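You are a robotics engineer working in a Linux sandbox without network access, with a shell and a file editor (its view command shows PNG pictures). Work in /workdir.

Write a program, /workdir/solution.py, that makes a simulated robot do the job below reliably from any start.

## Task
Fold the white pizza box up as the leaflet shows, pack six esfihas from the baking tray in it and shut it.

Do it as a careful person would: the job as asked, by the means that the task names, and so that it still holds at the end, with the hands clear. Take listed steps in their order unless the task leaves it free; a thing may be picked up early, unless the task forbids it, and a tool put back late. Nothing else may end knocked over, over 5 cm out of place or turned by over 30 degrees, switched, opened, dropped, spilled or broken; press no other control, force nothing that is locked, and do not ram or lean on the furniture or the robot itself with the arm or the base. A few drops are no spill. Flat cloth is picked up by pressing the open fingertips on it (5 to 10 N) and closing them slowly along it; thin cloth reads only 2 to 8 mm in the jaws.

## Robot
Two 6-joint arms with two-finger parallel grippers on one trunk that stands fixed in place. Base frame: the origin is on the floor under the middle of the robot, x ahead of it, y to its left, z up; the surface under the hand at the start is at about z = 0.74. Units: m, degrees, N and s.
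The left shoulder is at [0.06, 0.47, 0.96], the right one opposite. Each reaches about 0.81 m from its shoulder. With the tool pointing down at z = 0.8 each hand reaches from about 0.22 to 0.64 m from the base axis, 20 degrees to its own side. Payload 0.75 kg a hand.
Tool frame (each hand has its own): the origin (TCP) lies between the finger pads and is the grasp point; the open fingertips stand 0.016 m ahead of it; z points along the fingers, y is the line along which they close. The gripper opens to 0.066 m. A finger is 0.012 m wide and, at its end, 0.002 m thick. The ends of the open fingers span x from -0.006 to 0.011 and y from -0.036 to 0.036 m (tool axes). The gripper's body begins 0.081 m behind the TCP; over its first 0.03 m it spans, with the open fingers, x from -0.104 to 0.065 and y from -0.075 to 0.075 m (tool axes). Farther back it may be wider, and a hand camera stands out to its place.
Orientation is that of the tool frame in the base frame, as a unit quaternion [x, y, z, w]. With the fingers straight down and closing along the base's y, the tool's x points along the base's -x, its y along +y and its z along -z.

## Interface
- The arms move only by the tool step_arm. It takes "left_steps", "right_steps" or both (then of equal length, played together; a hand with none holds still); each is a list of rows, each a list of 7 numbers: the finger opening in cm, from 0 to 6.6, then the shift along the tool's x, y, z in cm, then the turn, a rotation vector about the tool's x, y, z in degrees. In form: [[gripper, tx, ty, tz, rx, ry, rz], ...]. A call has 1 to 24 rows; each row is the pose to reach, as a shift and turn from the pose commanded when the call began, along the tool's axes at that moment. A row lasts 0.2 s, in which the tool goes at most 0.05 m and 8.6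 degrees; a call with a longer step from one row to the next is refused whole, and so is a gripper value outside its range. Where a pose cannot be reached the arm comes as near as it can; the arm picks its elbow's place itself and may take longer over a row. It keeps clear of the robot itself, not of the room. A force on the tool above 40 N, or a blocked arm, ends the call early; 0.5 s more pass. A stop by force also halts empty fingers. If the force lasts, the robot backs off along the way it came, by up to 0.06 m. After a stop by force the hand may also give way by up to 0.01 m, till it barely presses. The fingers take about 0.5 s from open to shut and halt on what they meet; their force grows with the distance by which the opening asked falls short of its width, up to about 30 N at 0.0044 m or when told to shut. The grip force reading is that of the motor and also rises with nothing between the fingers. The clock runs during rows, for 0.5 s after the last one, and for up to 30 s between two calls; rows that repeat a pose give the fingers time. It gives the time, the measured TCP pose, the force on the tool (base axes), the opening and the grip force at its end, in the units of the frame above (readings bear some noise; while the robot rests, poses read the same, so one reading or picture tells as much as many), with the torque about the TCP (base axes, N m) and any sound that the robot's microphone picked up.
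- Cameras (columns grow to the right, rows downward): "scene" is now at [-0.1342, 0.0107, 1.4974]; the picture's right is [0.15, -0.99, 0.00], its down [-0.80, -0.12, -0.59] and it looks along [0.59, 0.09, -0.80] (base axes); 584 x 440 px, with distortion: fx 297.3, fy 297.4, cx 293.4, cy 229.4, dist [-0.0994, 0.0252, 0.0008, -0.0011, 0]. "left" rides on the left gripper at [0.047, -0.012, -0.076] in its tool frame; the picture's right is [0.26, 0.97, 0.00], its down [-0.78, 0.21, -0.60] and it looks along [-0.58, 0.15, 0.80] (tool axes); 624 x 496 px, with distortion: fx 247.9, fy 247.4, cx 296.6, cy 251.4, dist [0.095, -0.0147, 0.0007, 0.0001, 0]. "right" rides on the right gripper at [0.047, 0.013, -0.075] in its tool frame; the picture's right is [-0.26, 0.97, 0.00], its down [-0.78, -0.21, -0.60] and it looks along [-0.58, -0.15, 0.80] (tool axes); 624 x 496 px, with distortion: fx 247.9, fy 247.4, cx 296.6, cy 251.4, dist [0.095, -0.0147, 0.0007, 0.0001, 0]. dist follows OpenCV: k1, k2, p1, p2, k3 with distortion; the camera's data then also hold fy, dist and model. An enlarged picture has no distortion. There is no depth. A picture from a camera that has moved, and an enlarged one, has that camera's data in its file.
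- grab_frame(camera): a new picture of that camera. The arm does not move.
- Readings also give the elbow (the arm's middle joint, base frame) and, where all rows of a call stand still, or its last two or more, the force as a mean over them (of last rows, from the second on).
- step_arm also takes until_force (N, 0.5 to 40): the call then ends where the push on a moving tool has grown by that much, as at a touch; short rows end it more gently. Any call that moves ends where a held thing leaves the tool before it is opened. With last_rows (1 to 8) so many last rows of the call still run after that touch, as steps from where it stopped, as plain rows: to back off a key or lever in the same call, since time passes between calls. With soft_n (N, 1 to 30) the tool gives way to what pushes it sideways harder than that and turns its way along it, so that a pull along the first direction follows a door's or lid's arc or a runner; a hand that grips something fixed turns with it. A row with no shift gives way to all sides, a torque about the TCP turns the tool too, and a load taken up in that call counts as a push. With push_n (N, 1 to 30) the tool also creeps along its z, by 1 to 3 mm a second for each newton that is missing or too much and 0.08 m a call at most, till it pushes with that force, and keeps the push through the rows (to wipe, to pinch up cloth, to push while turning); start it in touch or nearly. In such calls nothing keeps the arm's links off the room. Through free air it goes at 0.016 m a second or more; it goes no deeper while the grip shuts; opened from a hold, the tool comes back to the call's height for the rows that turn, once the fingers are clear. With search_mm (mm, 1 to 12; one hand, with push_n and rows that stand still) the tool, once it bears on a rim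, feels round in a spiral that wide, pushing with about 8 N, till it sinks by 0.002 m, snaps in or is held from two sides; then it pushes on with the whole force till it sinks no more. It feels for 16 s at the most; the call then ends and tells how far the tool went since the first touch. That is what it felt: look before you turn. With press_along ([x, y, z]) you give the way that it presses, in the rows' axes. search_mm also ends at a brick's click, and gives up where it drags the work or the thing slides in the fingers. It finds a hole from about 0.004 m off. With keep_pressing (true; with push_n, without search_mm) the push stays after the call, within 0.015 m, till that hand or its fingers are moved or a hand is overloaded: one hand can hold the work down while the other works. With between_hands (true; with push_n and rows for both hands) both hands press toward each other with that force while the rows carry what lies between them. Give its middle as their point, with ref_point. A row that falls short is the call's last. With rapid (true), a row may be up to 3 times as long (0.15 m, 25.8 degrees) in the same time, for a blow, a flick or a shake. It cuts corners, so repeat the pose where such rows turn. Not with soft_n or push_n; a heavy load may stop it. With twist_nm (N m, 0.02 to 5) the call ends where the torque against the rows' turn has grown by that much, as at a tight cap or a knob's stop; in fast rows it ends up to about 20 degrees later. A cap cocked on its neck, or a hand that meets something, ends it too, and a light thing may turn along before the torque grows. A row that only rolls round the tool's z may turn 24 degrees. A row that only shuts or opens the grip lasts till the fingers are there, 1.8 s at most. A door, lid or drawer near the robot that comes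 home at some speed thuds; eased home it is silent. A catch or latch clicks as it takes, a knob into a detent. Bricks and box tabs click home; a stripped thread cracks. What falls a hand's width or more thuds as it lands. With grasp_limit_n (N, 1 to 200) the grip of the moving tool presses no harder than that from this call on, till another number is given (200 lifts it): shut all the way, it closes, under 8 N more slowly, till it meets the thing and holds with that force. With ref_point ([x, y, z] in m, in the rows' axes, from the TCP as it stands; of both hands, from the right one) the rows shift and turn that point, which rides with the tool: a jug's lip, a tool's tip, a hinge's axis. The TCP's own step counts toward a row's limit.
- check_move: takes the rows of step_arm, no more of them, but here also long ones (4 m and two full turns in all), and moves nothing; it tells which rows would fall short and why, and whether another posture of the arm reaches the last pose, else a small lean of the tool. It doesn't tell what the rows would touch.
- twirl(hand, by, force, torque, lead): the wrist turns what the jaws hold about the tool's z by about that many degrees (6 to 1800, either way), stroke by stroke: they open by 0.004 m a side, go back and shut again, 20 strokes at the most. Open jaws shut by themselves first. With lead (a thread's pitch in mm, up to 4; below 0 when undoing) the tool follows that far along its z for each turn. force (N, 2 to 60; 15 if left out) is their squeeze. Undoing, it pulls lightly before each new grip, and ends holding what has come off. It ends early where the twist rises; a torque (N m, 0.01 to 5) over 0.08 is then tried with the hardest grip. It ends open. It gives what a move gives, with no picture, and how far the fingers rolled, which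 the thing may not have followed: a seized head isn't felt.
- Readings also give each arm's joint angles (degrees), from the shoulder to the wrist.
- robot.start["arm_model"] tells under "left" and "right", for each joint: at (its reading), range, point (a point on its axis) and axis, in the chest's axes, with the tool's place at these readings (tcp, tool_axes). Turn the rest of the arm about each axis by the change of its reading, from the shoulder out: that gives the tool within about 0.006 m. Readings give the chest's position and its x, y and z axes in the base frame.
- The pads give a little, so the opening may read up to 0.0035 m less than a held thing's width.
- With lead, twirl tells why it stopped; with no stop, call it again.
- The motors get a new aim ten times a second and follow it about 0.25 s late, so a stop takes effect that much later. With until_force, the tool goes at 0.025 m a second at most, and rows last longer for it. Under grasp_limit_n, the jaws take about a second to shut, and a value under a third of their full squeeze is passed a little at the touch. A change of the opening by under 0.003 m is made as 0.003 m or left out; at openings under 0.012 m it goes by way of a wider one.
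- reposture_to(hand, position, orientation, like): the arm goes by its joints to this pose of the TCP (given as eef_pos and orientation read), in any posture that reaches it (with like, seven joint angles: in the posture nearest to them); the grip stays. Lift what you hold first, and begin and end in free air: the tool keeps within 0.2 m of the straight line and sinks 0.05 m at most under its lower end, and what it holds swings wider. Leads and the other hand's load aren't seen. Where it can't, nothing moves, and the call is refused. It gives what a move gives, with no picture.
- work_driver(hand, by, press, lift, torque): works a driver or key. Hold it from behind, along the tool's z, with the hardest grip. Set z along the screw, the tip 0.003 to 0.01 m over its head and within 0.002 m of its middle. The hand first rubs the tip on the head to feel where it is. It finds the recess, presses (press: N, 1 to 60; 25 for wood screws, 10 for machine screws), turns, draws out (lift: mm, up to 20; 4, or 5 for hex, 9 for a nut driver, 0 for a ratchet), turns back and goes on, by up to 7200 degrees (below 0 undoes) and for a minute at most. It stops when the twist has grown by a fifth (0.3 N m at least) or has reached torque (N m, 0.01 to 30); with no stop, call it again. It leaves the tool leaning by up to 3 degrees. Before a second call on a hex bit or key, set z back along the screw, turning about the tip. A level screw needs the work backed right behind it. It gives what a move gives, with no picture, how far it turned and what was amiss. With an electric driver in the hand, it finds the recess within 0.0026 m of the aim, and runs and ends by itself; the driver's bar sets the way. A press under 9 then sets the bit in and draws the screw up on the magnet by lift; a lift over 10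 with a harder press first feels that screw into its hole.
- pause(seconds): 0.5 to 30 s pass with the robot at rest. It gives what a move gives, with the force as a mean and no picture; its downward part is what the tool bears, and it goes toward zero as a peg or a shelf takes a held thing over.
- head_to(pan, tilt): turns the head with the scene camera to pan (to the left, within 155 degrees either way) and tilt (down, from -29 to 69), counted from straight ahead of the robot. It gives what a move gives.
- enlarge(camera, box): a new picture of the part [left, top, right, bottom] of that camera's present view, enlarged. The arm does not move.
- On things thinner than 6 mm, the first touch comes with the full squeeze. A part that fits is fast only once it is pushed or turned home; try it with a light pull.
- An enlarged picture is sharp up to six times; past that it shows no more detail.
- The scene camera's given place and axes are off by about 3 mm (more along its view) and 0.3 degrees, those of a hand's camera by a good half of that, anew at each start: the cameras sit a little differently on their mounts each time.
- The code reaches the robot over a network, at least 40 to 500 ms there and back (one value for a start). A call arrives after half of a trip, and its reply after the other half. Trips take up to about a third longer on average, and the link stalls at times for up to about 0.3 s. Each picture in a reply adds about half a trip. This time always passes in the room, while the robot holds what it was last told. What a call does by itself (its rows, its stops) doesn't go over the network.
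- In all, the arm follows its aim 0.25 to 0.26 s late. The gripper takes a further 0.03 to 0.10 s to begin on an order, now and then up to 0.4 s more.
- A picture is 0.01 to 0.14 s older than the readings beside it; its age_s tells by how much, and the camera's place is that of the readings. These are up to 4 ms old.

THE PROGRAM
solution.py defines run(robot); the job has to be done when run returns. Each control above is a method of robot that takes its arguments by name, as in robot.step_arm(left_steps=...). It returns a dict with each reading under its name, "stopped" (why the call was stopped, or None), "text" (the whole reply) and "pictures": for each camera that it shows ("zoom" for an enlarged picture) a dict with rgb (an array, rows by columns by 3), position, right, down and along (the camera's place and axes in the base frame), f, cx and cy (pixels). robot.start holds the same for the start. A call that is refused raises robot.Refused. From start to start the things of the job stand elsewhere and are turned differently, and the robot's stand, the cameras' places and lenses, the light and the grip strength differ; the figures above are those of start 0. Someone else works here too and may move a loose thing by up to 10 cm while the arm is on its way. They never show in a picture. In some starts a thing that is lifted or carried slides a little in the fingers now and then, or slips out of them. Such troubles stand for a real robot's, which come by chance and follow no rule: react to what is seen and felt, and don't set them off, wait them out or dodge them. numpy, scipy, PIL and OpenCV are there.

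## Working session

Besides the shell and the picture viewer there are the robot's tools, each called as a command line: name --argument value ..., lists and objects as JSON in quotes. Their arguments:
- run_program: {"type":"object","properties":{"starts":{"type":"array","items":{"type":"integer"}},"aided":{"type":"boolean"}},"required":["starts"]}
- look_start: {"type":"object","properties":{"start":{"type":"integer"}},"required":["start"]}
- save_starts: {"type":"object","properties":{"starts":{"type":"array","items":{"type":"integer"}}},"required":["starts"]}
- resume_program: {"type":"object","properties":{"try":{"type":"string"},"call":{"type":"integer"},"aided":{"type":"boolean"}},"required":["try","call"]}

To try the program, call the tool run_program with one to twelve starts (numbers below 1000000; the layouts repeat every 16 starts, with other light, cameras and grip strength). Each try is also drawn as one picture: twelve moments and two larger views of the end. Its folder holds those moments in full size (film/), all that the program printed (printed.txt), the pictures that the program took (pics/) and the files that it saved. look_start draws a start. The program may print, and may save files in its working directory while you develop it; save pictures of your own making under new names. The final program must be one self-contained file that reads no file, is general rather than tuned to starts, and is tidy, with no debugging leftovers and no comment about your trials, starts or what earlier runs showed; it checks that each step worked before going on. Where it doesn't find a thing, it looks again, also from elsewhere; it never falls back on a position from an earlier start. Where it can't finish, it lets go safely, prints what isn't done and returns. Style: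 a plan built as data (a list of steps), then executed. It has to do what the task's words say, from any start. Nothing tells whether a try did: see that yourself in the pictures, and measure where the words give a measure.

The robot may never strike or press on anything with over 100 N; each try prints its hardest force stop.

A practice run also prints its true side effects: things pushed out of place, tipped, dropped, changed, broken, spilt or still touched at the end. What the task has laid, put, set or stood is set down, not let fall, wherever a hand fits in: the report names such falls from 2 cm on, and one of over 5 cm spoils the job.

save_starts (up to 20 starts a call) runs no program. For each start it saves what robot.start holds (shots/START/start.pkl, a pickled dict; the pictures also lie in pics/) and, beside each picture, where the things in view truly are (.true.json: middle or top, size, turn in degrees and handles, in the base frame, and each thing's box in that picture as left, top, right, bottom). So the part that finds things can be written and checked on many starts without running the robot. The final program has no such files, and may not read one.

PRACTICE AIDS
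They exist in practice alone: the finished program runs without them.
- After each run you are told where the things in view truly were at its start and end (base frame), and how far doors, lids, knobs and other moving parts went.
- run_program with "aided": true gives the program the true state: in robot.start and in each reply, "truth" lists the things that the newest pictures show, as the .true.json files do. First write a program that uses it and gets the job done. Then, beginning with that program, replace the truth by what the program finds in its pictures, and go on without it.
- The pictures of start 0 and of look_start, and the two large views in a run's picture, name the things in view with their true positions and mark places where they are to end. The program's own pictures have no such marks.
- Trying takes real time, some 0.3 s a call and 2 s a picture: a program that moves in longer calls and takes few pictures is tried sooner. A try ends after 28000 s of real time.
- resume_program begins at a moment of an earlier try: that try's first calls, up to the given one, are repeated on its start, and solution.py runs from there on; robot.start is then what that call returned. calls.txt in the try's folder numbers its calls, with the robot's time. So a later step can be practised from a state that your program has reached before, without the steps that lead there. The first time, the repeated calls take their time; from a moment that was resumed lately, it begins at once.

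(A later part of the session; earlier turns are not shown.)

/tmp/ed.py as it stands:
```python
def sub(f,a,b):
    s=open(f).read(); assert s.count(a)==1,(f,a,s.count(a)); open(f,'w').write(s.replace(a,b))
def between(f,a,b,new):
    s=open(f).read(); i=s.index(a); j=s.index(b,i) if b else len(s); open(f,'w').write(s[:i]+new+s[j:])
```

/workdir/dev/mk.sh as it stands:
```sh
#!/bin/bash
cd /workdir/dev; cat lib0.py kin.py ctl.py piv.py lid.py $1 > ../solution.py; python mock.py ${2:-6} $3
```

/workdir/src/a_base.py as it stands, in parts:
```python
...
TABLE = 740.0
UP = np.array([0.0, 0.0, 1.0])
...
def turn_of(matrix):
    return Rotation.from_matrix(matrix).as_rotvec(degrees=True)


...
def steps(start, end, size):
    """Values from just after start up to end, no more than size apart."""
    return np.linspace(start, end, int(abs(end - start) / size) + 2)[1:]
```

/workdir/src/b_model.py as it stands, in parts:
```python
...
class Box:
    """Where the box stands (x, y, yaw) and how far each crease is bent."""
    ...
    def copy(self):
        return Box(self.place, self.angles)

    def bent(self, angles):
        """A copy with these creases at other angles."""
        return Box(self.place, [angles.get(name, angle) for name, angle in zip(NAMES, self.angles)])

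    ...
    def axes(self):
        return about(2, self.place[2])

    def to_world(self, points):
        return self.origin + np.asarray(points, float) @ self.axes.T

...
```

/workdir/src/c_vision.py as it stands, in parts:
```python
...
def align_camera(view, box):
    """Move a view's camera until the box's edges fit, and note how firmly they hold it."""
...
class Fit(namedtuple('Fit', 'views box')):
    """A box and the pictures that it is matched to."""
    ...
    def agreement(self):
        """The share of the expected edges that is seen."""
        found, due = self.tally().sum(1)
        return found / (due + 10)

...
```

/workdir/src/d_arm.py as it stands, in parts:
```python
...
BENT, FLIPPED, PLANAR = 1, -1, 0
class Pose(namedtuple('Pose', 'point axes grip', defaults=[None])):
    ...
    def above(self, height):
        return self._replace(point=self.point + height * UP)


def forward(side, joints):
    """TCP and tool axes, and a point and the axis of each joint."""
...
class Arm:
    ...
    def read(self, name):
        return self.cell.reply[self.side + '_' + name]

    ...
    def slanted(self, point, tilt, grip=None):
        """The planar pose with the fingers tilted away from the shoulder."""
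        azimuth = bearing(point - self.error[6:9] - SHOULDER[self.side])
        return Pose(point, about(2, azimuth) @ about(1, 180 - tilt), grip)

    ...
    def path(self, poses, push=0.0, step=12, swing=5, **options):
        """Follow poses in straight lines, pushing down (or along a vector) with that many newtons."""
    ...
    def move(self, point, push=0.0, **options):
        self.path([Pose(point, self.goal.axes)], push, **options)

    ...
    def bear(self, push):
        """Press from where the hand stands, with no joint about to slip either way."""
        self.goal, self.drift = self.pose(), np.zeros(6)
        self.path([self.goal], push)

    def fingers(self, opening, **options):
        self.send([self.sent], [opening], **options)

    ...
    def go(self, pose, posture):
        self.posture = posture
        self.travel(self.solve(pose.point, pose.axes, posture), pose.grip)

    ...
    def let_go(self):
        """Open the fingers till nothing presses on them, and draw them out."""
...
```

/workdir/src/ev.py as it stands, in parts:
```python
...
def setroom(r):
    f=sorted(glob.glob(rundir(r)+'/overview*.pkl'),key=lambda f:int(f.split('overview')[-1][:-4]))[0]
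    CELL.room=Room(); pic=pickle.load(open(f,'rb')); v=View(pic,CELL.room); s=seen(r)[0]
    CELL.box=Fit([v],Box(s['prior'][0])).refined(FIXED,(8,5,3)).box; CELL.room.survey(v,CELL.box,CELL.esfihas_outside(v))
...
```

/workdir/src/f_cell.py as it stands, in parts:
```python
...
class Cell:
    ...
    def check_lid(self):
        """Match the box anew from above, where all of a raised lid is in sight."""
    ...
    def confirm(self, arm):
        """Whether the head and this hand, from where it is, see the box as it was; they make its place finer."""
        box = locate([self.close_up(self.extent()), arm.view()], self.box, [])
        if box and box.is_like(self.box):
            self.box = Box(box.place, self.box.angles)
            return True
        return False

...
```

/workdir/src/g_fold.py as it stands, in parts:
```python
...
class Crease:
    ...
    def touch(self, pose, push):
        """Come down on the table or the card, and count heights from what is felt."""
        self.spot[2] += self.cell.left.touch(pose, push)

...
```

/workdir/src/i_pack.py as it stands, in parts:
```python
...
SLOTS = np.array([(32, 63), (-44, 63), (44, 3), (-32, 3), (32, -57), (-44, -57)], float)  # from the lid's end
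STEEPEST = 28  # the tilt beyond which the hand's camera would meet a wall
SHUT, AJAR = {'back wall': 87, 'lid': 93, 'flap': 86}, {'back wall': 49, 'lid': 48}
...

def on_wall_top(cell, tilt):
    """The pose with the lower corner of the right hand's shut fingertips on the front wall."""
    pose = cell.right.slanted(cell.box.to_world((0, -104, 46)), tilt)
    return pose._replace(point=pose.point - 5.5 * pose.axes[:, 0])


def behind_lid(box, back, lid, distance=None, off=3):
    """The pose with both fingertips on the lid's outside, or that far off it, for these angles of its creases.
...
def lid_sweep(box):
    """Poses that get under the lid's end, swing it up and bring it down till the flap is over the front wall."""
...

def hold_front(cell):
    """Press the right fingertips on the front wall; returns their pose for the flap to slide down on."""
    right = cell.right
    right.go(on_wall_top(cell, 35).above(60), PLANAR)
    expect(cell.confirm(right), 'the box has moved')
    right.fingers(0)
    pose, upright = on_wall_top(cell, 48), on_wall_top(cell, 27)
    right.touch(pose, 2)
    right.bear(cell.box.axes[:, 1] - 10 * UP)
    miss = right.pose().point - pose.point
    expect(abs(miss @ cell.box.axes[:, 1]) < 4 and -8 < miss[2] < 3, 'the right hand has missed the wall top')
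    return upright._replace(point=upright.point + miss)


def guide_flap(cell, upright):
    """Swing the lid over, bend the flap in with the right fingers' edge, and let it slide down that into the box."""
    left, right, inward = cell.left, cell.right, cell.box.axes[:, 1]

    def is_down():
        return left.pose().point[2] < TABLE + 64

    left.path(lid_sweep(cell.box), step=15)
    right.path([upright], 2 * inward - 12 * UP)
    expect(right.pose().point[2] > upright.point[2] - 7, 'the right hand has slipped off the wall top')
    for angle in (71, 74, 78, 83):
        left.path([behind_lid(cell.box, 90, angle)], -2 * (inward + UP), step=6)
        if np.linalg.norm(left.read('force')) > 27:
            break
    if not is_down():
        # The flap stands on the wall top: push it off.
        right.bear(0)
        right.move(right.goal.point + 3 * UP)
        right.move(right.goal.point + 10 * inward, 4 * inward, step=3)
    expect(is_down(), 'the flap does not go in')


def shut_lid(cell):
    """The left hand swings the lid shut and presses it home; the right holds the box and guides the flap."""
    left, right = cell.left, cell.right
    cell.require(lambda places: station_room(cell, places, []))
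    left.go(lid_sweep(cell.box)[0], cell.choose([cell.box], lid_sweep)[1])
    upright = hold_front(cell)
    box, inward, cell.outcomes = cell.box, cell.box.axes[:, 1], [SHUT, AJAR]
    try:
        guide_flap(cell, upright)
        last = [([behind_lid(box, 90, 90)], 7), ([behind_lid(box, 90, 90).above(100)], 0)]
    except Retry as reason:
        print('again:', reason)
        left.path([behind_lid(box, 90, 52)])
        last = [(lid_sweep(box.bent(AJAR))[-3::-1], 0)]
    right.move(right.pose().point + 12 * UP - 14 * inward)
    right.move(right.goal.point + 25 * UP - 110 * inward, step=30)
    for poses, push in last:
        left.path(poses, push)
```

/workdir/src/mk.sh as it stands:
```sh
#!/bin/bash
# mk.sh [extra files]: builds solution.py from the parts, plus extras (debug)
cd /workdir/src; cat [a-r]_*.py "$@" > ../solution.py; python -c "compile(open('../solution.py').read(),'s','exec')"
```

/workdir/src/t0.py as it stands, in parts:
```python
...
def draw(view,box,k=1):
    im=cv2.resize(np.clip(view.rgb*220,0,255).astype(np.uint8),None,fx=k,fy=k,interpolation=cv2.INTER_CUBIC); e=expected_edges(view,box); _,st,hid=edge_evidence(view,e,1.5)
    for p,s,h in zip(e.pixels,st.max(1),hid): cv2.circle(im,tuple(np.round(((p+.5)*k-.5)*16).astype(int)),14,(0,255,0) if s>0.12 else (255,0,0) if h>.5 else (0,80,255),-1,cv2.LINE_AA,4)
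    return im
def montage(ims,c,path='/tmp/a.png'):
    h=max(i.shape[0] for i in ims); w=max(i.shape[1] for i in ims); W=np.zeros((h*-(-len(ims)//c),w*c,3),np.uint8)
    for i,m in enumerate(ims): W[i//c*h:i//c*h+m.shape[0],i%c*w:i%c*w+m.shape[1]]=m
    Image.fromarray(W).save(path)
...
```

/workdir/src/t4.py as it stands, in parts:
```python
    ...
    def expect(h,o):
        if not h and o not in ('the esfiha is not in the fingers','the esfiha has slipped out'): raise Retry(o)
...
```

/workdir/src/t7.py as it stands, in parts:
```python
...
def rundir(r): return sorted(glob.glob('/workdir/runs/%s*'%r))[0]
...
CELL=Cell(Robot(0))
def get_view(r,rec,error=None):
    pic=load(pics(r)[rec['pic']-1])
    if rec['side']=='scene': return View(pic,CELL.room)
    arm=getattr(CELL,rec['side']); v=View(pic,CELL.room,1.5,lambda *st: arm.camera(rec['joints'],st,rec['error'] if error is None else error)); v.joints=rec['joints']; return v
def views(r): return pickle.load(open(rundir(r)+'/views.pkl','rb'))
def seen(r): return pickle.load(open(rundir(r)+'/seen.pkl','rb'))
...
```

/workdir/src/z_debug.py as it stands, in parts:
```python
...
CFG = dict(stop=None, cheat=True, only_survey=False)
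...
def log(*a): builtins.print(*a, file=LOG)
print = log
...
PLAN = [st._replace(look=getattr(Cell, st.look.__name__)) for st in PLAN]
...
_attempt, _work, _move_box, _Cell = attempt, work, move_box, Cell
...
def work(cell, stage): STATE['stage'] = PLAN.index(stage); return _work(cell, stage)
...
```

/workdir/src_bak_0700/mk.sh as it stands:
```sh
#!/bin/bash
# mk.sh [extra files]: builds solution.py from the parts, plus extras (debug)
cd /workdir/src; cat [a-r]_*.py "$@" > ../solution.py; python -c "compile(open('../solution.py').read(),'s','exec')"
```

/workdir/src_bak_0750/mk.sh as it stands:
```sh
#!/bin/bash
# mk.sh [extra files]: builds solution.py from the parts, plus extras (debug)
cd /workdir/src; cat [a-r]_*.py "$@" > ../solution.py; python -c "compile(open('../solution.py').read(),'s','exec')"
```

```bash
cd /workdir/src; cat > /tmp/e2.py <<'E'
exec(open('/tmp/ed.py').read())
sub('i_pack.py','''def on_wall_top(cell, tilt):
    """The pose with the lower corner of the right hand's shut fingertips on the front wall."""
    pose = cell.right.slanted(cell.box.to_world((0, -104, 46)), tilt)
    return pose._replace(point=pose.point - 5.5 * pose.axes[:, 0])
''','''def on_wall_top(cell, tilt, miss=0):
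    """The pose with the lower corner of the right hand's shut fingertips on the front wall."""
    pose = cell.right.slanted(cell.box.to_world((0, WALL_TOP_V, 46)), tilt)
    return pose._replace(point=pose.point - 5.5 * pose.axes[:, 0] + miss)
''')
sub('i_pack.py',"STEEPEST = 28","WALL_TOP_V = -105\nSTEEPEST = 28")
between('i_pack.py','def hold_front','def shut_lid','''def hold_front(cell):
    """Press the right fingertips on the front wall; returns how far from their aim they have come to rest."""
    right = cell.right
    right.go(on_wall_top(cell, 35).above(60), PLANAR)
    expect(cell.confirm(right), 'the box has moved')
    right.fingers(0)
    pose = on_wall_top(cell, 48)
    right.touch(pose, 2)
    right.bear(cell.box.axes[:, 1] - 10 * UP)
    miss = right.pose().point - pose.point
    expect(abs(miss @ cell.box.axes[:, 1]) < 8 and -8 < miss[2] < 4, 'the right hand has missed the wall top')
    return miss


def guide_flap(cell, miss):
    """Swing the lid over and guide its flap into the box, with the edge of the right fingers as a shoehorn.

    They stand up to bend the flap in, and lean back again to make way for the lid's end.
    """
    left, right, inward = cell.left, cell.right, cell.box.axes[:, 1]

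    def is_down():
        return left.pose().point[2] < TABLE + 64

    left.path(lid_sweep(cell.box), step=15)
    for tilt, angle in ((27, 71), (36, 75), (45, 80), (54, 85)):
        right.path([on_wall_top(cell, tilt, miss)], 2 * inward - 12 * UP)
        expect(right.pose().point[2] > right.goal.point[2] - 8, 'the right hand has slipped off the wall top')
        left.path([behind_lid(cell.box, 90, angle)], -2 * (inward + UP), step=6)
        if np.linalg.norm(left.read('force')) > 27:
            break
    if not is_down():
        # The flap stands on the wall top: push it off.
        right.bear(0)
        right.move(right.goal.point + 3 * UP)
        right.move(right.goal.point + 10 * inward, 4 * inward, step=3)
    expect(is_down(), 'the flap does not go in')


''')
sub('i_pack.py',"    upright = hold_front(cell)","    miss = hold_front(cell)")
sub('i_pack.py',"guide_flap(cell, upright)\n        last","guide_flap(cell, miss)\n        last")
E
python /tmp/e2.py; cat > cfg.py <<'E'
CFG['cheat']=False
def _r(cell):
    global WALL_TOP_V
    WALL_TOP_V = -104
    try: shut_lid(cell)
    except Retry as e: log('again', e); let_go(cell)
    cell.check_lid()
CFG['resume']=_r
E
./mk.sh z_debug.py; grep -n -E "^(97[5-9]|98[0-3]) " ../runs/106_start4/calls.txt | cut -c1-100
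```

```text
975:975 1716.7 s grab_frame
976:976 1717.2 s enlarge
977:977 1719.8 s reposture_to
978:978 1721.2 s head_to
979:979 1721.5 s grab_frame
980:980 1722.0 s enlarge
981:981 1725.1 s reposture_to
982:982 1726.6 s step_arm
983:983 1729.1 s reposture_to
```

resume_program --try "106_start4" --call 980 --aided true

```text
start 4: the program ran to its end; ended at 1723 s after 4 calls; force stops 0; side effects: none; picture: runs/107_start4/film.png
truly, at the start (base frame, m): white pizza box middle [0.323, 0.258, 0.741], turned 1.0 degrees; esfiha middle [0.312, -0.054, 0.753], turned -141.0 degrees; white pizza box inside top [0.323, 0.26, 0.743], turned 1.0 degrees; esfiha middle [0.281, -0.215, 0.753], turned 59.0 degrees; esfiha middle [0.361, -0.231, 0.753], turned 9.0 degrees; esfiha middle [0.393, -0.07, 0.753], turned 169.0 degrees; esfiha middle [0.377, -0.15, 0.753], turned -91.0 degrees; esfiha middle [0.297, -0.134, 0.753], turned -41.0 degrees; baking tray middle [0.337, -0.142, 0.744], turned 169.0 degrees; white pizza box front wall middle [0.325, 0.13, 0.741], turned to -0.0 degrees (shut 90.0, open 0.0); white pizza box wall top middle [0.325, 0.105, 0.741], turned to 0.0 degrees (shut 90.0, open 0.0); white pizza box inner wall middle [0.325, 0.08, 0.741], turned to 0.0 degrees (shut 90.0, open 0.0); white pizza box right front ear middle [0.448, 0.129, 0.741], turned to 0.0 degrees (shut 90.0, open 0.0); white pizza box left side middle [0.2, 0.256, 0.741], turned to 0.0 degrees (shut 90.0, open 0.0); white pizza box right side middle [0.446, 0.26, 0.741], turned to 0.0 degrees (shut 90.0, open 0.0); white pizza box back wall middle [0.321, 0.386, 0.741], turned to -0.0 degrees (shut 90.0, open 0.0)
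truly, at the end (base frame, m): white pizza box middle [0.435, 0.371, 0.741], turned -3.0 degrees; esfiha middle [0.405, 0.203, 0.749], turned -169.0 degrees; white pizza box inside top [0.436, 0.373, 0.743], turned -3.0 degrees; esfiha middle [0.327, 0.209, 0.749], turned 138.0 degrees; esfiha middle [0.4, 0.14, 0.749], turned -64.0 degrees; esfiha middle [0.326, 0.152, 0.749], turned -74.0 degrees; esfiha middle [0.375, 0.076, 0.749], turned 70.0 degrees; esfiha middle [0.302, 0.089, 0.749], turned 38.0 degrees; white pizza box left back ear middle [0.361, 0.482, 0.766], turned to 81.9 degrees (shut 90.0, open 0.0); white pizza box left lid wing middle [0.337, 0.63, 0.762], turned to 0.1 degrees (shut 90.0, open 0.0); white pizza box lid middle [0.45, 0.62, 0.761], turned to -2.3 degrees (shut 90.0, open 0.0); white pizza box back wall middle [0.443, 0.499, 0.745], turned to 9.5 degrees (shut 90.0, open 0.0); white pizza box left side middle [0.331, 0.377, 0.763], turned to 81.4 degrees (shut 90.0, open 0.0); white pizza box right back ear middle [0.523, 0.471, 0.767], turned to 85.9 degrees (shut 90.0, open 0.0); white pizza box lid flap middle [0.457, 0.738, 0.776], turned to 0.3 degrees (shut 90.0, open 0.0); white pizza box right lid wing middle [0.564, 0.616, 0.762], turned to 0.3 degrees (shut 90.0, open 0.0)
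truly, parts that move: white pizza box front wall turns from 90 (shut) to 0 (open) degrees: -0 at the start, -0 to 93.7 on the way, 41.6 at the end; white pizza box wall top turns from 90 (shut) to 0 (open) degrees: 0 at the start, -0.1 to 97.3 on the way, 56.8 at the end; white pizza box inner wall turns from 90 (shut) to 0 (open) degrees: 0 at the start, -0.1 to 60.6 on the way, 32.5 at the end; white pizza box right front ear turns from 90 (shut) to 0 (open) degrees: 0 at the start, -22.7 to 141.2 on the way, 74.4 at the end; white pizza box left side turns from 90 (shut) to 0 (open) degrees: 0 at the start, -0.1 to 146.8 on the way, 81.4 at the end; white pizza box right side turns from 90 (shut) to 0 (open) degrees: 0 at the start, -0.1 to 146.5 on the way, 79.1 at the end; white pizza box back wall turns from 90 (shut) to 0 (open) degrees: -0 at the start, -2.7 to 42.3 on the way, 9.5 at the end; white pizza box left back ear turns from 90 (shut) to 0 (open) degrees: 0 at the start, -22.7 to 155.3 on the way, 81.9 at the end
Misplaced(<<run_path>.Crease object at 0x7f99e99fa450>, 1, array([380., 200.,  -5.])) calls 2 real 4 nbe=82 bw=10 ns=81 fbe=86
```

```bash
cd /workdir/runs; cat $(ls -d 1* | tail -1)/log.txt | cut -c1-170
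```

```text
   1 head_to  nbe=82 l=-2 bw=10 ns=81 fbe=86
RESUMED /workdir/state2/1716.40_0.3557.pkl 1715.0 [431.6 369.6  -2.9] [ 0.  90.6 89.  90.   9.5 -2.3  0.3 81.4 89.  81.9  0.1 92.3 89.  85.9  0.3]
Traceback (most recent call last):
  File "solution.py", line 2162, in run
    if robot.start['clock'] > 0: resume(spy)
                                 ~~~~~~^^^^^
  File "solution.py", line 2153, in resume
    if 'resume' in CFG: return CFG['resume'](cell)
                               ~~~~~~~~~~~~~^^^^^^
  File "<string>", line 5, in _r
  File "solution.py", line 1921, in shut_lid
    cell.require(lambda places: station_room(cell, places, []))
    ~~~~~~~~~~~~^^^^^^^^^^^^^^^^^^^^^^^^^^^^^^^^^^^^^^^^^^^^^^^
  File "solution.py", line 1159, in require
    raise Misplaced(*shift)
<run_path>.Misplaced: (<<run_path>.Crease object at 0x7f99e99fa450>, 1, array([380., 200.,  -5.]))
```

```bash
cd /workdir/src; cat > cfg.py <<'E'
CFG['cheat']=False
def _r(cell):
    global WALL_TOP_V
    work(cell, PLAN[6]._replace(steps=PLAN[6].steps[:1])) if 0 else _work(cell, PLAN[6]._replace(steps=PLAN[6].steps[:1]))
    log('MARK', cell.robot.n)
    WALL_TOP_V = -100
    try: shut_lid(cell)
    except Retry as e: log('again', e); let_go(cell)
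    cell.check_lid()
CFG['resume']=_r
E
./mk.sh z_debug.py
```

```text
(no output)
```

resume_program --try "094_start1" --call 702 --aided true

```text
start 1: the program ran to its end; ended at 1333 s after 31 calls; force stops 2, the hardest at 50 N; side effects: esfiha tray was pushed out of place; picture: runs/108_start1/film.png
truly, at the start (base frame, m): white pizza box middle [0.351, 0.308, 0.741], turned -6.0 degrees; esfiha middle [0.427, -0.12, 0.753], turned 131.0 degrees; white pizza box inside top [0.351, 0.31, 0.743], turned -6.0 degrees; esfiha middle [0.467, -0.049, 0.753], turned 81.0 degrees; esfiha middle [0.324, 0.031, 0.753], turned -119.0 degrees; esfiha middle [0.356, -0.08, 0.753], turned 31.0 degrees; esfiha middle [0.284, -0.04, 0.753], turned -69.0 degrees; esfiha middle [0.396, -0.009, 0.753], turned -19.0 degrees; white pizza box right side middle [0.474, 0.296, 0.741], turned to 0.0 degrees (shut 90.0, open 0.0); white pizza box right front ear middle [0.46, 0.166, 0.741], turned to 0.0 degrees (shut 90.0, open 0.0); white pizza box front wall middle [0.338, 0.181, 0.741], turned to -0.0 degrees (shut 90.0, open 0.0); white pizza box wall top middle [0.336, 0.156, 0.741], turned to 0.0 degrees (shut 90.0, open 0.0); white pizza box right back ear middle [0.486, 0.423, 0.741], turned to 0.0 degrees (shut 90.0, open 0.0); leaflet middle [0.682, 0.249, 0.873], turned -84.0 degrees; white pizza box inner wall middle [0.333, 0.132, 0.741], turned to 0.0 degrees (shut 90.0, open 0.0); white pizza box back wall middle [0.364, 0.436, 0.741], turned to -0.0 degrees (shut 90.0, open 0.0)
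truly, at the end (base frame, m): white pizza box middle [0.301, 0.115, 0.741], turned -10.0 degrees; white pizza box inside top [0.302, 0.116, 0.743], turned -10.0 degrees; white pizza box lid flap middle [0.356, 0.418, 0.898], turned to 55.5 degrees (shut 90.0, open 0.0); white pizza box left lid wing middle [0.245, 0.347, 0.838], turned to 91.2 degrees (shut 90.0, open 0.0); white pizza box lid middle [0.341, 0.337, 0.822], turned to 4.5 degrees (shut 90.0, open 0.0); white pizza box right lid wing middle [0.435, 0.313, 0.838], turned to 89.9 degrees (shut 90.0, open 0.0)
truly, parts that move: white pizza box right side turns from 90 (shut) to 0 (open) degrees: 0 at the start, -0.1 to 143.7 on the way, 90.5 at the end; white pizza box right front ear turns from 90 (shut) to 0 (open) degrees: 0 at the start, -16.6 to 139.6 on the way, 89.6 at the end; white pizza box front wall turns from 90 (shut) to 0 (open) degrees: -0 at the start, -3 to 96.9 on the way, 89.3 at the end; white pizza box wall top turns from 90 (shut) to 0 (open) degrees: 0 at the start, -0.2 to 98 on the way, 91.8 at the end; white pizza box right back ear turns from 90 (shut) to 0 (open) degrees: 0 at the start, -15.9 to 153.6 on the way, 85.3 at the end; white pizza box inner wall turns from 90 (shut) to 0 (open) degrees: 0 at the start, -0.4 to 109.5 on the way, 87.3 at the end; white pizza box back wall turns from 90 (shut) to 0 (open) degrees: -0 at the start, -0.2 to 90.6 on the way, 30.9 at the end; white pizza box lid turns from 90 (shut) to 0 (open) degrees: 0 at the start, -2.6 to 20.1 on the way, 4.5 at the end
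done calls 29 real 67 f=56 nW=91 l=4 fW=90 nbe=83 bw=31 fbe=85 fs=90 ns=89 wt=92 iw=87 fw=89 ffe=90 nfe=90
```

```bash
cd /workdir/runs; awk '/MARK/{n++} n==1 || !/^   /' $(ls -d 1* | tail -1)/log.txt | cut -c1-170
```

```text
RESUMED /workdir/state2/1270.70_0.3560.pkl 1271.2 [340.5 223.2 -10.2] [ 0.  92.4 88.2 90.   8.8 -2.5 55.2 92.7 89.  82.  91.3 92.4 88.9 84.5 89.9]
MARK 2
   3 reposture_to  fs=91
   4 swing_to l @ 2 384 111 e -0 -1 3 F -5 -5 2 g 50.0 0N ns=91 box 341 223 -10  
   5 reposture_to  wt=91 iw=88 fw=89 ffe=90 nfe=90
 confirm right True 8 pic 3 t 1280 place 340 223 -10 d -1.0 0.5 -0.7  
   9 fingers r @ -0 -94 117 e -0 1 8 F -1 -4 2 g 0.0 25N  box 341 223 -10  
   10 touch r @ -1 -96 59 e 0 -0 1 F 1 1 2 g 0.0 25N  box 341 223 -10  
   11 touch r @ -2 -95 45 e -1 -1 -1 F -3 -6 5 g 0.0 25N  box 341 221 -10  
   12 bear r @ -3 -95 45 e 0 -1 0 F 1 4 8 g 0.0 25N  box 341 220 -10  
   13 guide_flap l @ 1 291 142 e 2 263 59 F 5 3 -3 g 49.8 0N l=7 box 340 218 -10 1 
   14 guide_flap l @ 0 84 116 e 1 56 34 F 1 2 4 g 50.0 0N l=20 bw=91 box 340 218 -10  
   15 guide_flap l @ 7 132 82 e -2 1 -1 F -4 1 1 g 50.0 0N l=12 bw=75 fbe=89 box 310 118 -11  
   16 guide_flap r @ 1 -3 14 e -10 -15 -30 F -5 -11 2 g 0.0 25N ns=89 box 310 118 -11  
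again: the right hand has slipped off the wall top
   17 shut_lid l @ 10 159 94 e 1 1 0 F 0 -1 -4 g 50.0 0N bw=67 box 310 118 -11  
   18 shut_lid r @ -0 -16 27 e -1 0 0 F 5 11 -5 g 0.0 25N  box 310 118 -11  
   19 shut_lid r @ 2 -119 52 e 1 1 0 F 4 8 -4 g 0.0 25N l=11 bw=65 box 307 112 -10  
   20 shut_lid l @ 15 250 268 e -1 0 -101 F 0 1 -4 g 50.0 0N  box 307 112 -10  
   21 shut_lid l @ 14 249 367 e -1 -1 -2 F 1 1 -3 g 50.0 0N  box 307 112 -10  
   22 fingers r @ 2 -121 53 e 1 -1 1 F 2 5 -4 g 65.7 0N  box 307 112 -10  
   23 swing_to r @ 8 -101 298 e 0 2 -7 F 2 2 -3 g 65.7 0N l=4 box 307 112 -10  
   24 reposture_to  nbe=83 bw=31 fbe=85
   25 fingers l @ 15 249 368 e -1 -1 -0 F 0 1 -2 g 65.9 0N  box 307 112 -10  
 LID 29 pic 5 t 1324 place 349 184 -11 d 41.8 72.5 -0.9 bw=-5 l=75 f=55 BAD fW 120/90 l 75/4 nW -14/91
```

```bash
cd /workdir/runs; for r in 105_start2 105_start3 105_start7 106_start0 106_start4 106_start10 106_start8; do echo -n "$r: "; grep -E "come_down r" $r/log.txt | awk '{print $7"/"$11}' | awk 'NR%3==0' | tr '\n' ' '; echo; grep "MEASURED right" $r/log.txt | cut -c1-100; done; awk '/STEP pack_esfiha/{n++} n==5' 106_start4/log.txt | cut -c1-130 | head -36
```

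```text
105_start2: 8/5 9/4 7/5 8/2 7/5 5/1 5/4 5/3 5/4 5/3 
MEASURED right [ 0.4  0.  -0.4 -1.7 -0.7  2.9 -5.   2.8 -3.6  3.7  0.3 -1.3 -0.3 -0.2  0. ] box [348
105_start3: 5/2 5/1 4/2 3/2 4/2 3/2 3/2 2/2 3/2 2/2 3/1 2/2 
MEASURED right [ 1.3 -0.2  0.3 -3.8  1.2  2.4  9.1 -3.7 -5.6  2.   0.9 -1.7 -0.  -0.5  0. ] box [338
105_start7: 5/3 9/6 5/2 9/7 
MEASURED right [ 0.2 -0.4  0.6 -1.   1.8 -1.9  7.   4.5 -4.2  0.8  0.7 -0.1 -0.1 -0.2 -0. ] box [327
106_start0: 13/10 12/2 11/9 11/3 10/8 10/3 11/9 9/2 10/8 10/3 9/8 9/3 
MEASURED right [ 1.1 -0.9  0.8 -1.2 -0.9  1.3  1.5  3.7 -1.3  0.8 -1.7  2.  -0.1  0.4  0.1] box [350
106_start4: 8/6 9/2 8/6 8/2 7/5 8/2 
MEASURED right [-1.5 -0.3  0.6  4.3 -0.2 -1.9 -3.4 -2.   0.3  0.1  0.6  1.5 -0.4 -0.3 -0. ] box [357
106_start10: 9/7 9/2 9/6 9/2 9/7 10/3 9/6 9/3 8/6 6/2 8/6 7/2 
MEASURED right [-0.6 -0.   0.4  2.2 -1.8  0.7 -0.9 -8.6  2.8  0.9 -1.  -1.  -0.2  0.4  0. ] box [360
106_start8: 7/4 6/1 8/5 6/2 8/5 6/1 7/5 6/1 
MEASURED right [  0.    0.3  -0.5   0.5  -1.2   3.3 -10.8  -3.   -0.6  -3.5   0.3  -0.1  -0.2   0.3 
STEP pack_esfiha call 889 real 1395
 PICK left 29 -59 14 4
   892 pick_up l @ 29 -58 37 e -1 -0 0 F 0 -2 3 g 66.0 0N  box 353 135 -11  
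   894 come_down l @ 29 -60 29 e -1 1 -1 F -5 8 2 g 66.0 0N  box 353 135 -11  
   895 settle l @ 29 -61 29 e -0 -1 -0 F -5 6 2 g 66.0 0N  box 353 135 -11  
   896 settle l @ 30 -61 29 e 1 -0 -0 F -5 7 2 g 66.0 0N  box 353 135 -11  
   897 settle l @ 28 -59 29 e -1 1 -0 F 6 -8 -3 g 66.0 0N  box 353 135 -11  
   898 come_down l @ 28 -61 14 e -1 -1 -0 F 0 0 2 g 66.0 0N  box 353 135 -11  
   899 come_down l @ 30 -60 4 e 1 0 3 F -6 7 5 g 66.0 0N  box 353 135 -11  
   900 pick_up l @ 30 -60 4 e 0 0 0 F 7 -7 -4 g 66.0 0N  box 353 135 -11  
   901 fingers l @ 28 -60 5 e -1 -0 1 F 3 -4 0 g 50.4 3N  box 353 135 -11  
   902 pack_esfiha l @ -31 4 44 e 1 -0 -1 F 4 -5 -3 g 50.4 3N  box 353 135 -11  
 confirm left True 904 pic 227 t 1613 place 353 138 -11 d 0.9 3.8 0.3  
   905 come_down l @ -31 7 30 e 1 1 1 F 0 -3 2 g 50.4 3N  box 353 135 -11  
   906 settle l @ -32 7 28 e -1 1 -1 F -4 5 1 g 50.4 3N  box 353 135 -11  
   907 settle l @ -32 6 29 e 0 -0 -0 F 5 -4 -4 g 50.4 3N  box 353 135 -11  
   908 come_down l @ -31 7 15 e 1 1 0 F 1 -1 2 g 50.4 3N  box 353 135 -11  
   909 come_down l @ -32 6 4 e -1 0 3 F -3 4 9 g 50.4 3N  box 353 135 -11  
   910 fingers l @ -29 8 4 e 1 -0 3 F 2 -1 11 g 59.6 0N  box 351 134 -11  
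   911 set_down l @ -31 6 71 e -1 -1 -0 F 0 -1 -4 g 59.3 0N  box 351 134 -11  
   912 fingers l @ -31 7 72 e -1 -1 0 F -1 1 -4 g 66.0 0N  box 351 134 -11  
 LOOK 916 pic 229 t 1628 place 351 136 -11 d 0.1 2.7 0.2  
 STOCK 920 [[-45, 64], [-32, 7], [34, 69], [45, 10]] 2 true [[33, 66, 12], [-42, 62, 12], [45, 7, 12], [-32, 5, 12]]
```

```bash
cd /workdir/src; cat > /tmp/s2.py <<'E'
exec(open('/workdir/src/ev.py').read().split("if __name__")[0])
ims=[]
for r in ('105_start2','105_start3','105_start7','106_start8','106_start0','106_start4','106_start10'):
    setroom(r); S=[s for s in seen(r) if s['tag'].startswith('confirm right')]
    n0=int(re.search(r'STEP shut_lid call (\d+)',open(rundir(r)+'/log.txt').read()).group(1))
    s=[s for s in S if s['n']>n0][0]; x=[x for x in views(r) if x['side']=='right' and x['pic']<=s['pic']][-1]
    est=Box(*s['est']); out=[]
    for b in (est,est.bent(s['true'][1])):
        v=get_view(r,x); eye,axes=v.eye.copy(),v.axes.copy(); CELL.right.error=x['error']; tip=CELL.right.pose(x['joints']).point
        align_camera(v,b); tip2=v.eye+v.axes@axes.T@(tip-eye)
        out.append('tip off %s eye %s rot %s ag %.2f'%((tip2-tip)@b.axes,(v.eye-eye)@b.axes,turn_of(v.axes@axes.T)@b.axes,Fit([v],b).agreement()))
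    print(r,' || '.join(out)); ims.append(draw(v,b))
montage(ims[3:],2)
E
python /tmp/s2.py
```

```text
105_start2 tip off [ 1.1 -0.2  0.9] eye [ 1.4 -0.3  1.1] rot [0.  0.3 0. ] ag 0.86 || tip off [ 0.7 -0.5  1.8] eye [ 1.  -0.5  2. ] rot [-0.   0.4  0. ] ag 0.87
105_start3 tip off [ 2.8 -0.5  2.3] eye [ 4.1 -0.8  3.2] rot [0.  1.1 0.3] ag 0.81 || tip off [-1.3 -0.4  1.1] eye [-1.2 -0.5  1. ] rot [ 0.2  0.2 -0.1] ag 0.86
105_start7 tip off [2.8 0.3 0.4] eye [ 3.1 -0.   0.3] rot [ 0.1 -0.1  0.2] ag 0.89 || tip off [2.3 0.3 0.1] eye [ 2.4  0.1 -0.2] rot [ 0.1 -0.2  0.1] ag 0.91
106_start8 tip off [-0.4  0.5 -1.2] eye [-0.8  0.5 -1.4] rot [ 0.1 -0.1 -0.2] ag 0.91 || tip off [-0.1  0.2 -0.7] eye [-0.4  0.2 -1. ] rot [ 0.2 -0.  -0.2] ag 0.91
106_start0 tip off [-0.8 -0.2  0.4] eye [-1.4 -0.2 -0.3] rot [ 0.3 -0.2 -0.3] ag 0.88 || tip off [-0.5 -0.3  0.7] eye [-1.  -0.5  0. ] rot [ 0.4 -0.2 -0.3] ag 0.88
106_start4 tip off [-0.3  0.6 -0.2] eye [-0.9  0.7 -0.4] rot [ 0.  -0.3 -0.3] ag 0.89 || tip off [-0.4  0.2  0.5] eye [-1.   0.3  0.2] rot [ 0.1 -0.2 -0.3] ag 0.90
106_start10 tip off [-1.1  0.2 -1.2] eye [-1.6  0.1 -1.8] rot [ 0.3 -0.3 -0.2] ag 0.89 || tip off [-0.8 -0.1 -1.5] eye [-1.2 -0.4 -2.4] rot [ 0.6 -0.2 -0.2] ag 0.90
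```

View /tmp/a.png

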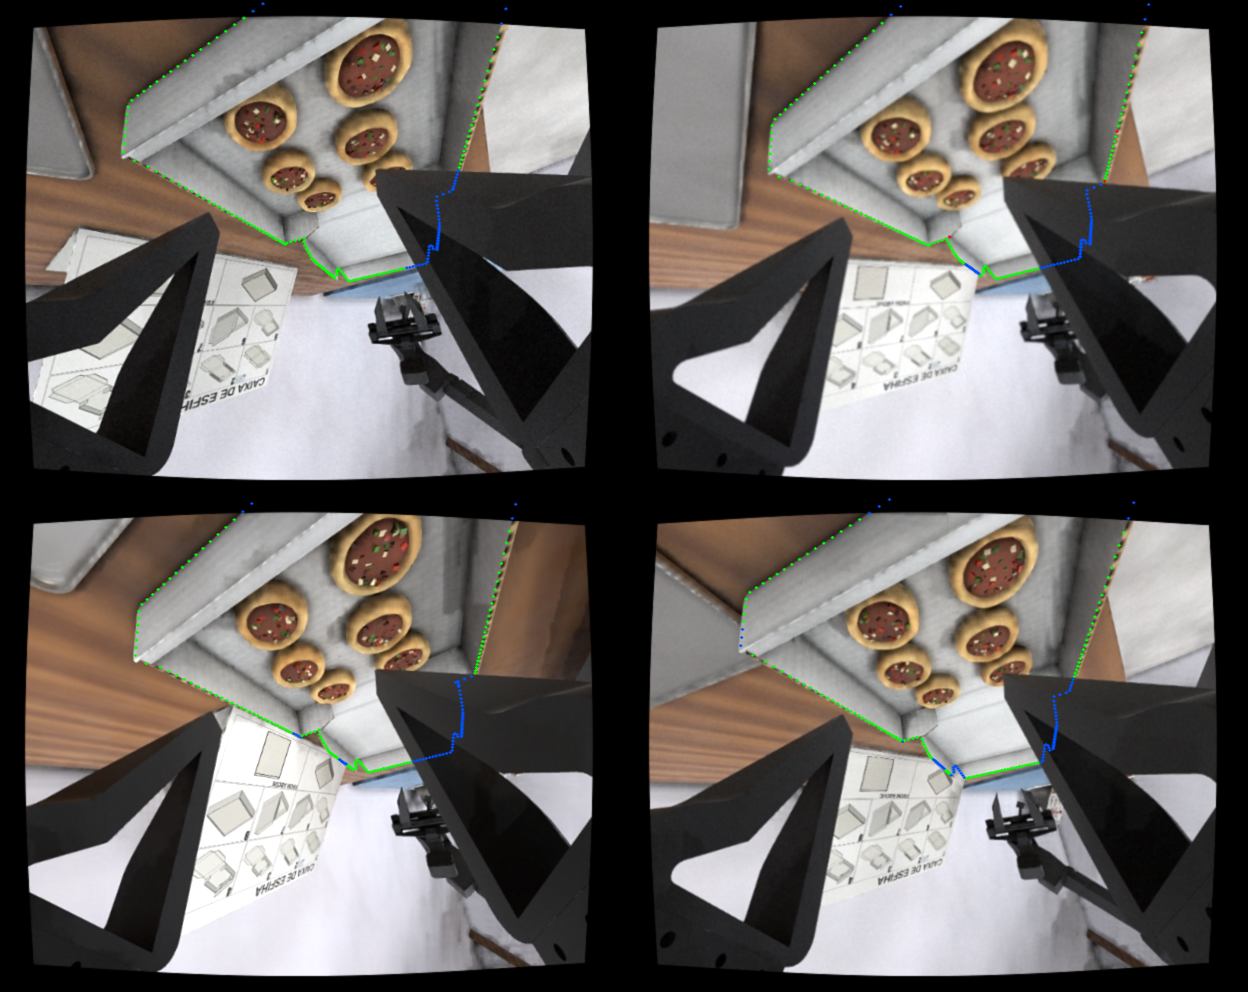

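```bash
cd /workdir/src; cat > /tmp/s3.py <<'E'
exec(open('/workdir/src/ev.py').read().split("if __name__")[0])
ims=[]; D=[]
for r in sorted(d.split('/')[-1] for d in glob.glob('/workdir/runs/10[56]_*')):
  for side in ('left','right'):
    X=[x for x in views(r) if x['side']==side]
    if len(X)<9: continue
    vs=[get_view(r+'/../'+r if 0 else r,x) for x in X[:6]]
    m=np.max([v.light for v in vs],0); v=vs[0]; p0,R0=forward(side,v.joints)[:2]
    D.append(dict(r=r,side=side,m=m,f=v.f,c=v.centre,eye=(v.stated[0]-p0)@R0,axes=R0.T@v.stated[1],err=X[-1]['error']))
    print(r,side,'%.1f'%v.f,v.centre,np.round(D[-1]['eye'],2).tolist(),np.round(turn_of(D[-1]['axes']),2).tolist(),X[-1]['error'][9:])
pickle.dump(D,open('/tmp/fing.pkl','wb'))
k=[d for d in D if d['side']=='left'][0],[d for d in D if d['side']=='right'][0]
montage([cv2.resize(np.dstack([np.uint8(np.clip(d['m']**.6*255,0,255))]*3)[120:420,100:520],None,fx=2,fy=2,interpolation=cv2.INTER_CUBIC) for d in k],1)
E
python /tmp/s3.py
```

```text
105_start0 left 247.9 [296.6 251.4] [46.25, -12.42, -75.39] [-31.08, -23.86, 72.45] [-3.5  1.4 -0.   0.1  0.3  0. ]
105_start10 left 247.9 [296.6 251.4] [46.43, -12.44, -74.86] [-31.12, -23.84, 72.48] [ 0.4 -0.1  0.9 -0.  -0.   0. ]
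105_start14 left 247.9 [296.6 251.4] [46.62, -12.48, -75.75] [-31.03, -24.08, 72.37] [-1.3 -0.9  2.3 -0.1 -0.3  0. ]
105_start2 left 247.9 [296.6 251.4] [46.78, -12.2, -74.89] [-31.25, -24.0, 72.31] [-2.   0.1 -1.4 -0.1  0.3  0. ]
105_start2 right 247.9 [296.6 251.4] [46.99, 11.16, -75.27] [-25.6, -33.38, 100.73] [ 3.7  0.3 -1.3 -0.3 -0.2  0. ]
105_start3 left 247.9 [296.6 251.4] [47.08, -13.13, -74.99] [-31.14, -23.85, 72.35] [-2.4 -0.   1.1 -0.1  0.1 -0. ]
105_start3 right 247.9 [296.6 251.4] [46.44, 13.36, -75.21] [-25.65, -33.36, 100.77] [ 2.   0.9 -1.7 -0.  -0.5  0. ]
105_start4 left 247.9 [296.6 251.4] [47.55, -12.57, -75.0] [-31.2, -23.94, 72.72] [-2.2  0.5  2.5 -0.1  0.3  0. ]
105_start7 left 247.9 [296.6 251.4] [46.88, -12.73, -75.29] [-31.04, -23.92, 72.53] [-0.1 -0.1 -0.2 -0.   0.2 -0. ]
105_start7 right 247.9 [296.6 251.4] [48.05, 13.5, -75.33] [-25.73, -33.36, 100.85] [ 0.8  0.7 -0.1 -0.1 -0.2 -0. ]
105_start8 left 247.9 [296.6 251.4] [46.45, -13.03, -75.19] [-31.13, -23.74, 72.34] [-2.8  0.8  4.3  0.1 -0.   0. ]
106_start0 left 247.9 [296.6 251.4] [46.48, -12.51, -75.19] [-31.09, -23.84, 72.51] [-3.7  1.1 -0.6  0.1  0.4  0. ]
106_start0 right 247.9 [296.6 251.4] [48.14, 12.35, -75.29] [-25.72, -33.3, 100.85] [ 0.8 -1.7  2.  -0.1  0.4  0.1]
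106_start10 left 247.9 [296.6 251.4] [47.01, -12.11, -75.49] [-31.04, -24.0, 72.45] [ 0.4 -0.5  0.5  0.  -0.1  0. ]
106_start10 right 247.9 [296.6 251.4] [46.19, 11.86, -74.91] [-25.64, -33.25, 100.85] [ 0.9 -1.  -1.  -0.2  0.4  0. ]
106_start4 left 247.9 [296.6 251.4] [47.52, -12.31, -75.0] [-31.05, -24.01, 72.48] [-2.2  0.3  2.8 -0.1  0.3  0. ]
106_start4 right 247.9 [296.6 251.4] [47.44, 13.42, -74.68] [-25.39, -33.43, 100.87] [ 0.1  0.6  1.5 -0.4 -0.3 -0. ]
106_start8 left 247.9 [296.6 251.4] [46.81, -12.94, -75.39] [-31.16, -23.9, 72.42] [-3.2  0.8  4.2  0.2 -0.   0. ]
106_start8 right 247.9 [296.6 251.4] [48.16, 13.25, -75.48] [-25.71, -33.51, 100.77] [-3.5  0.3 -0.1 -0.2  0.3  0. ]
```

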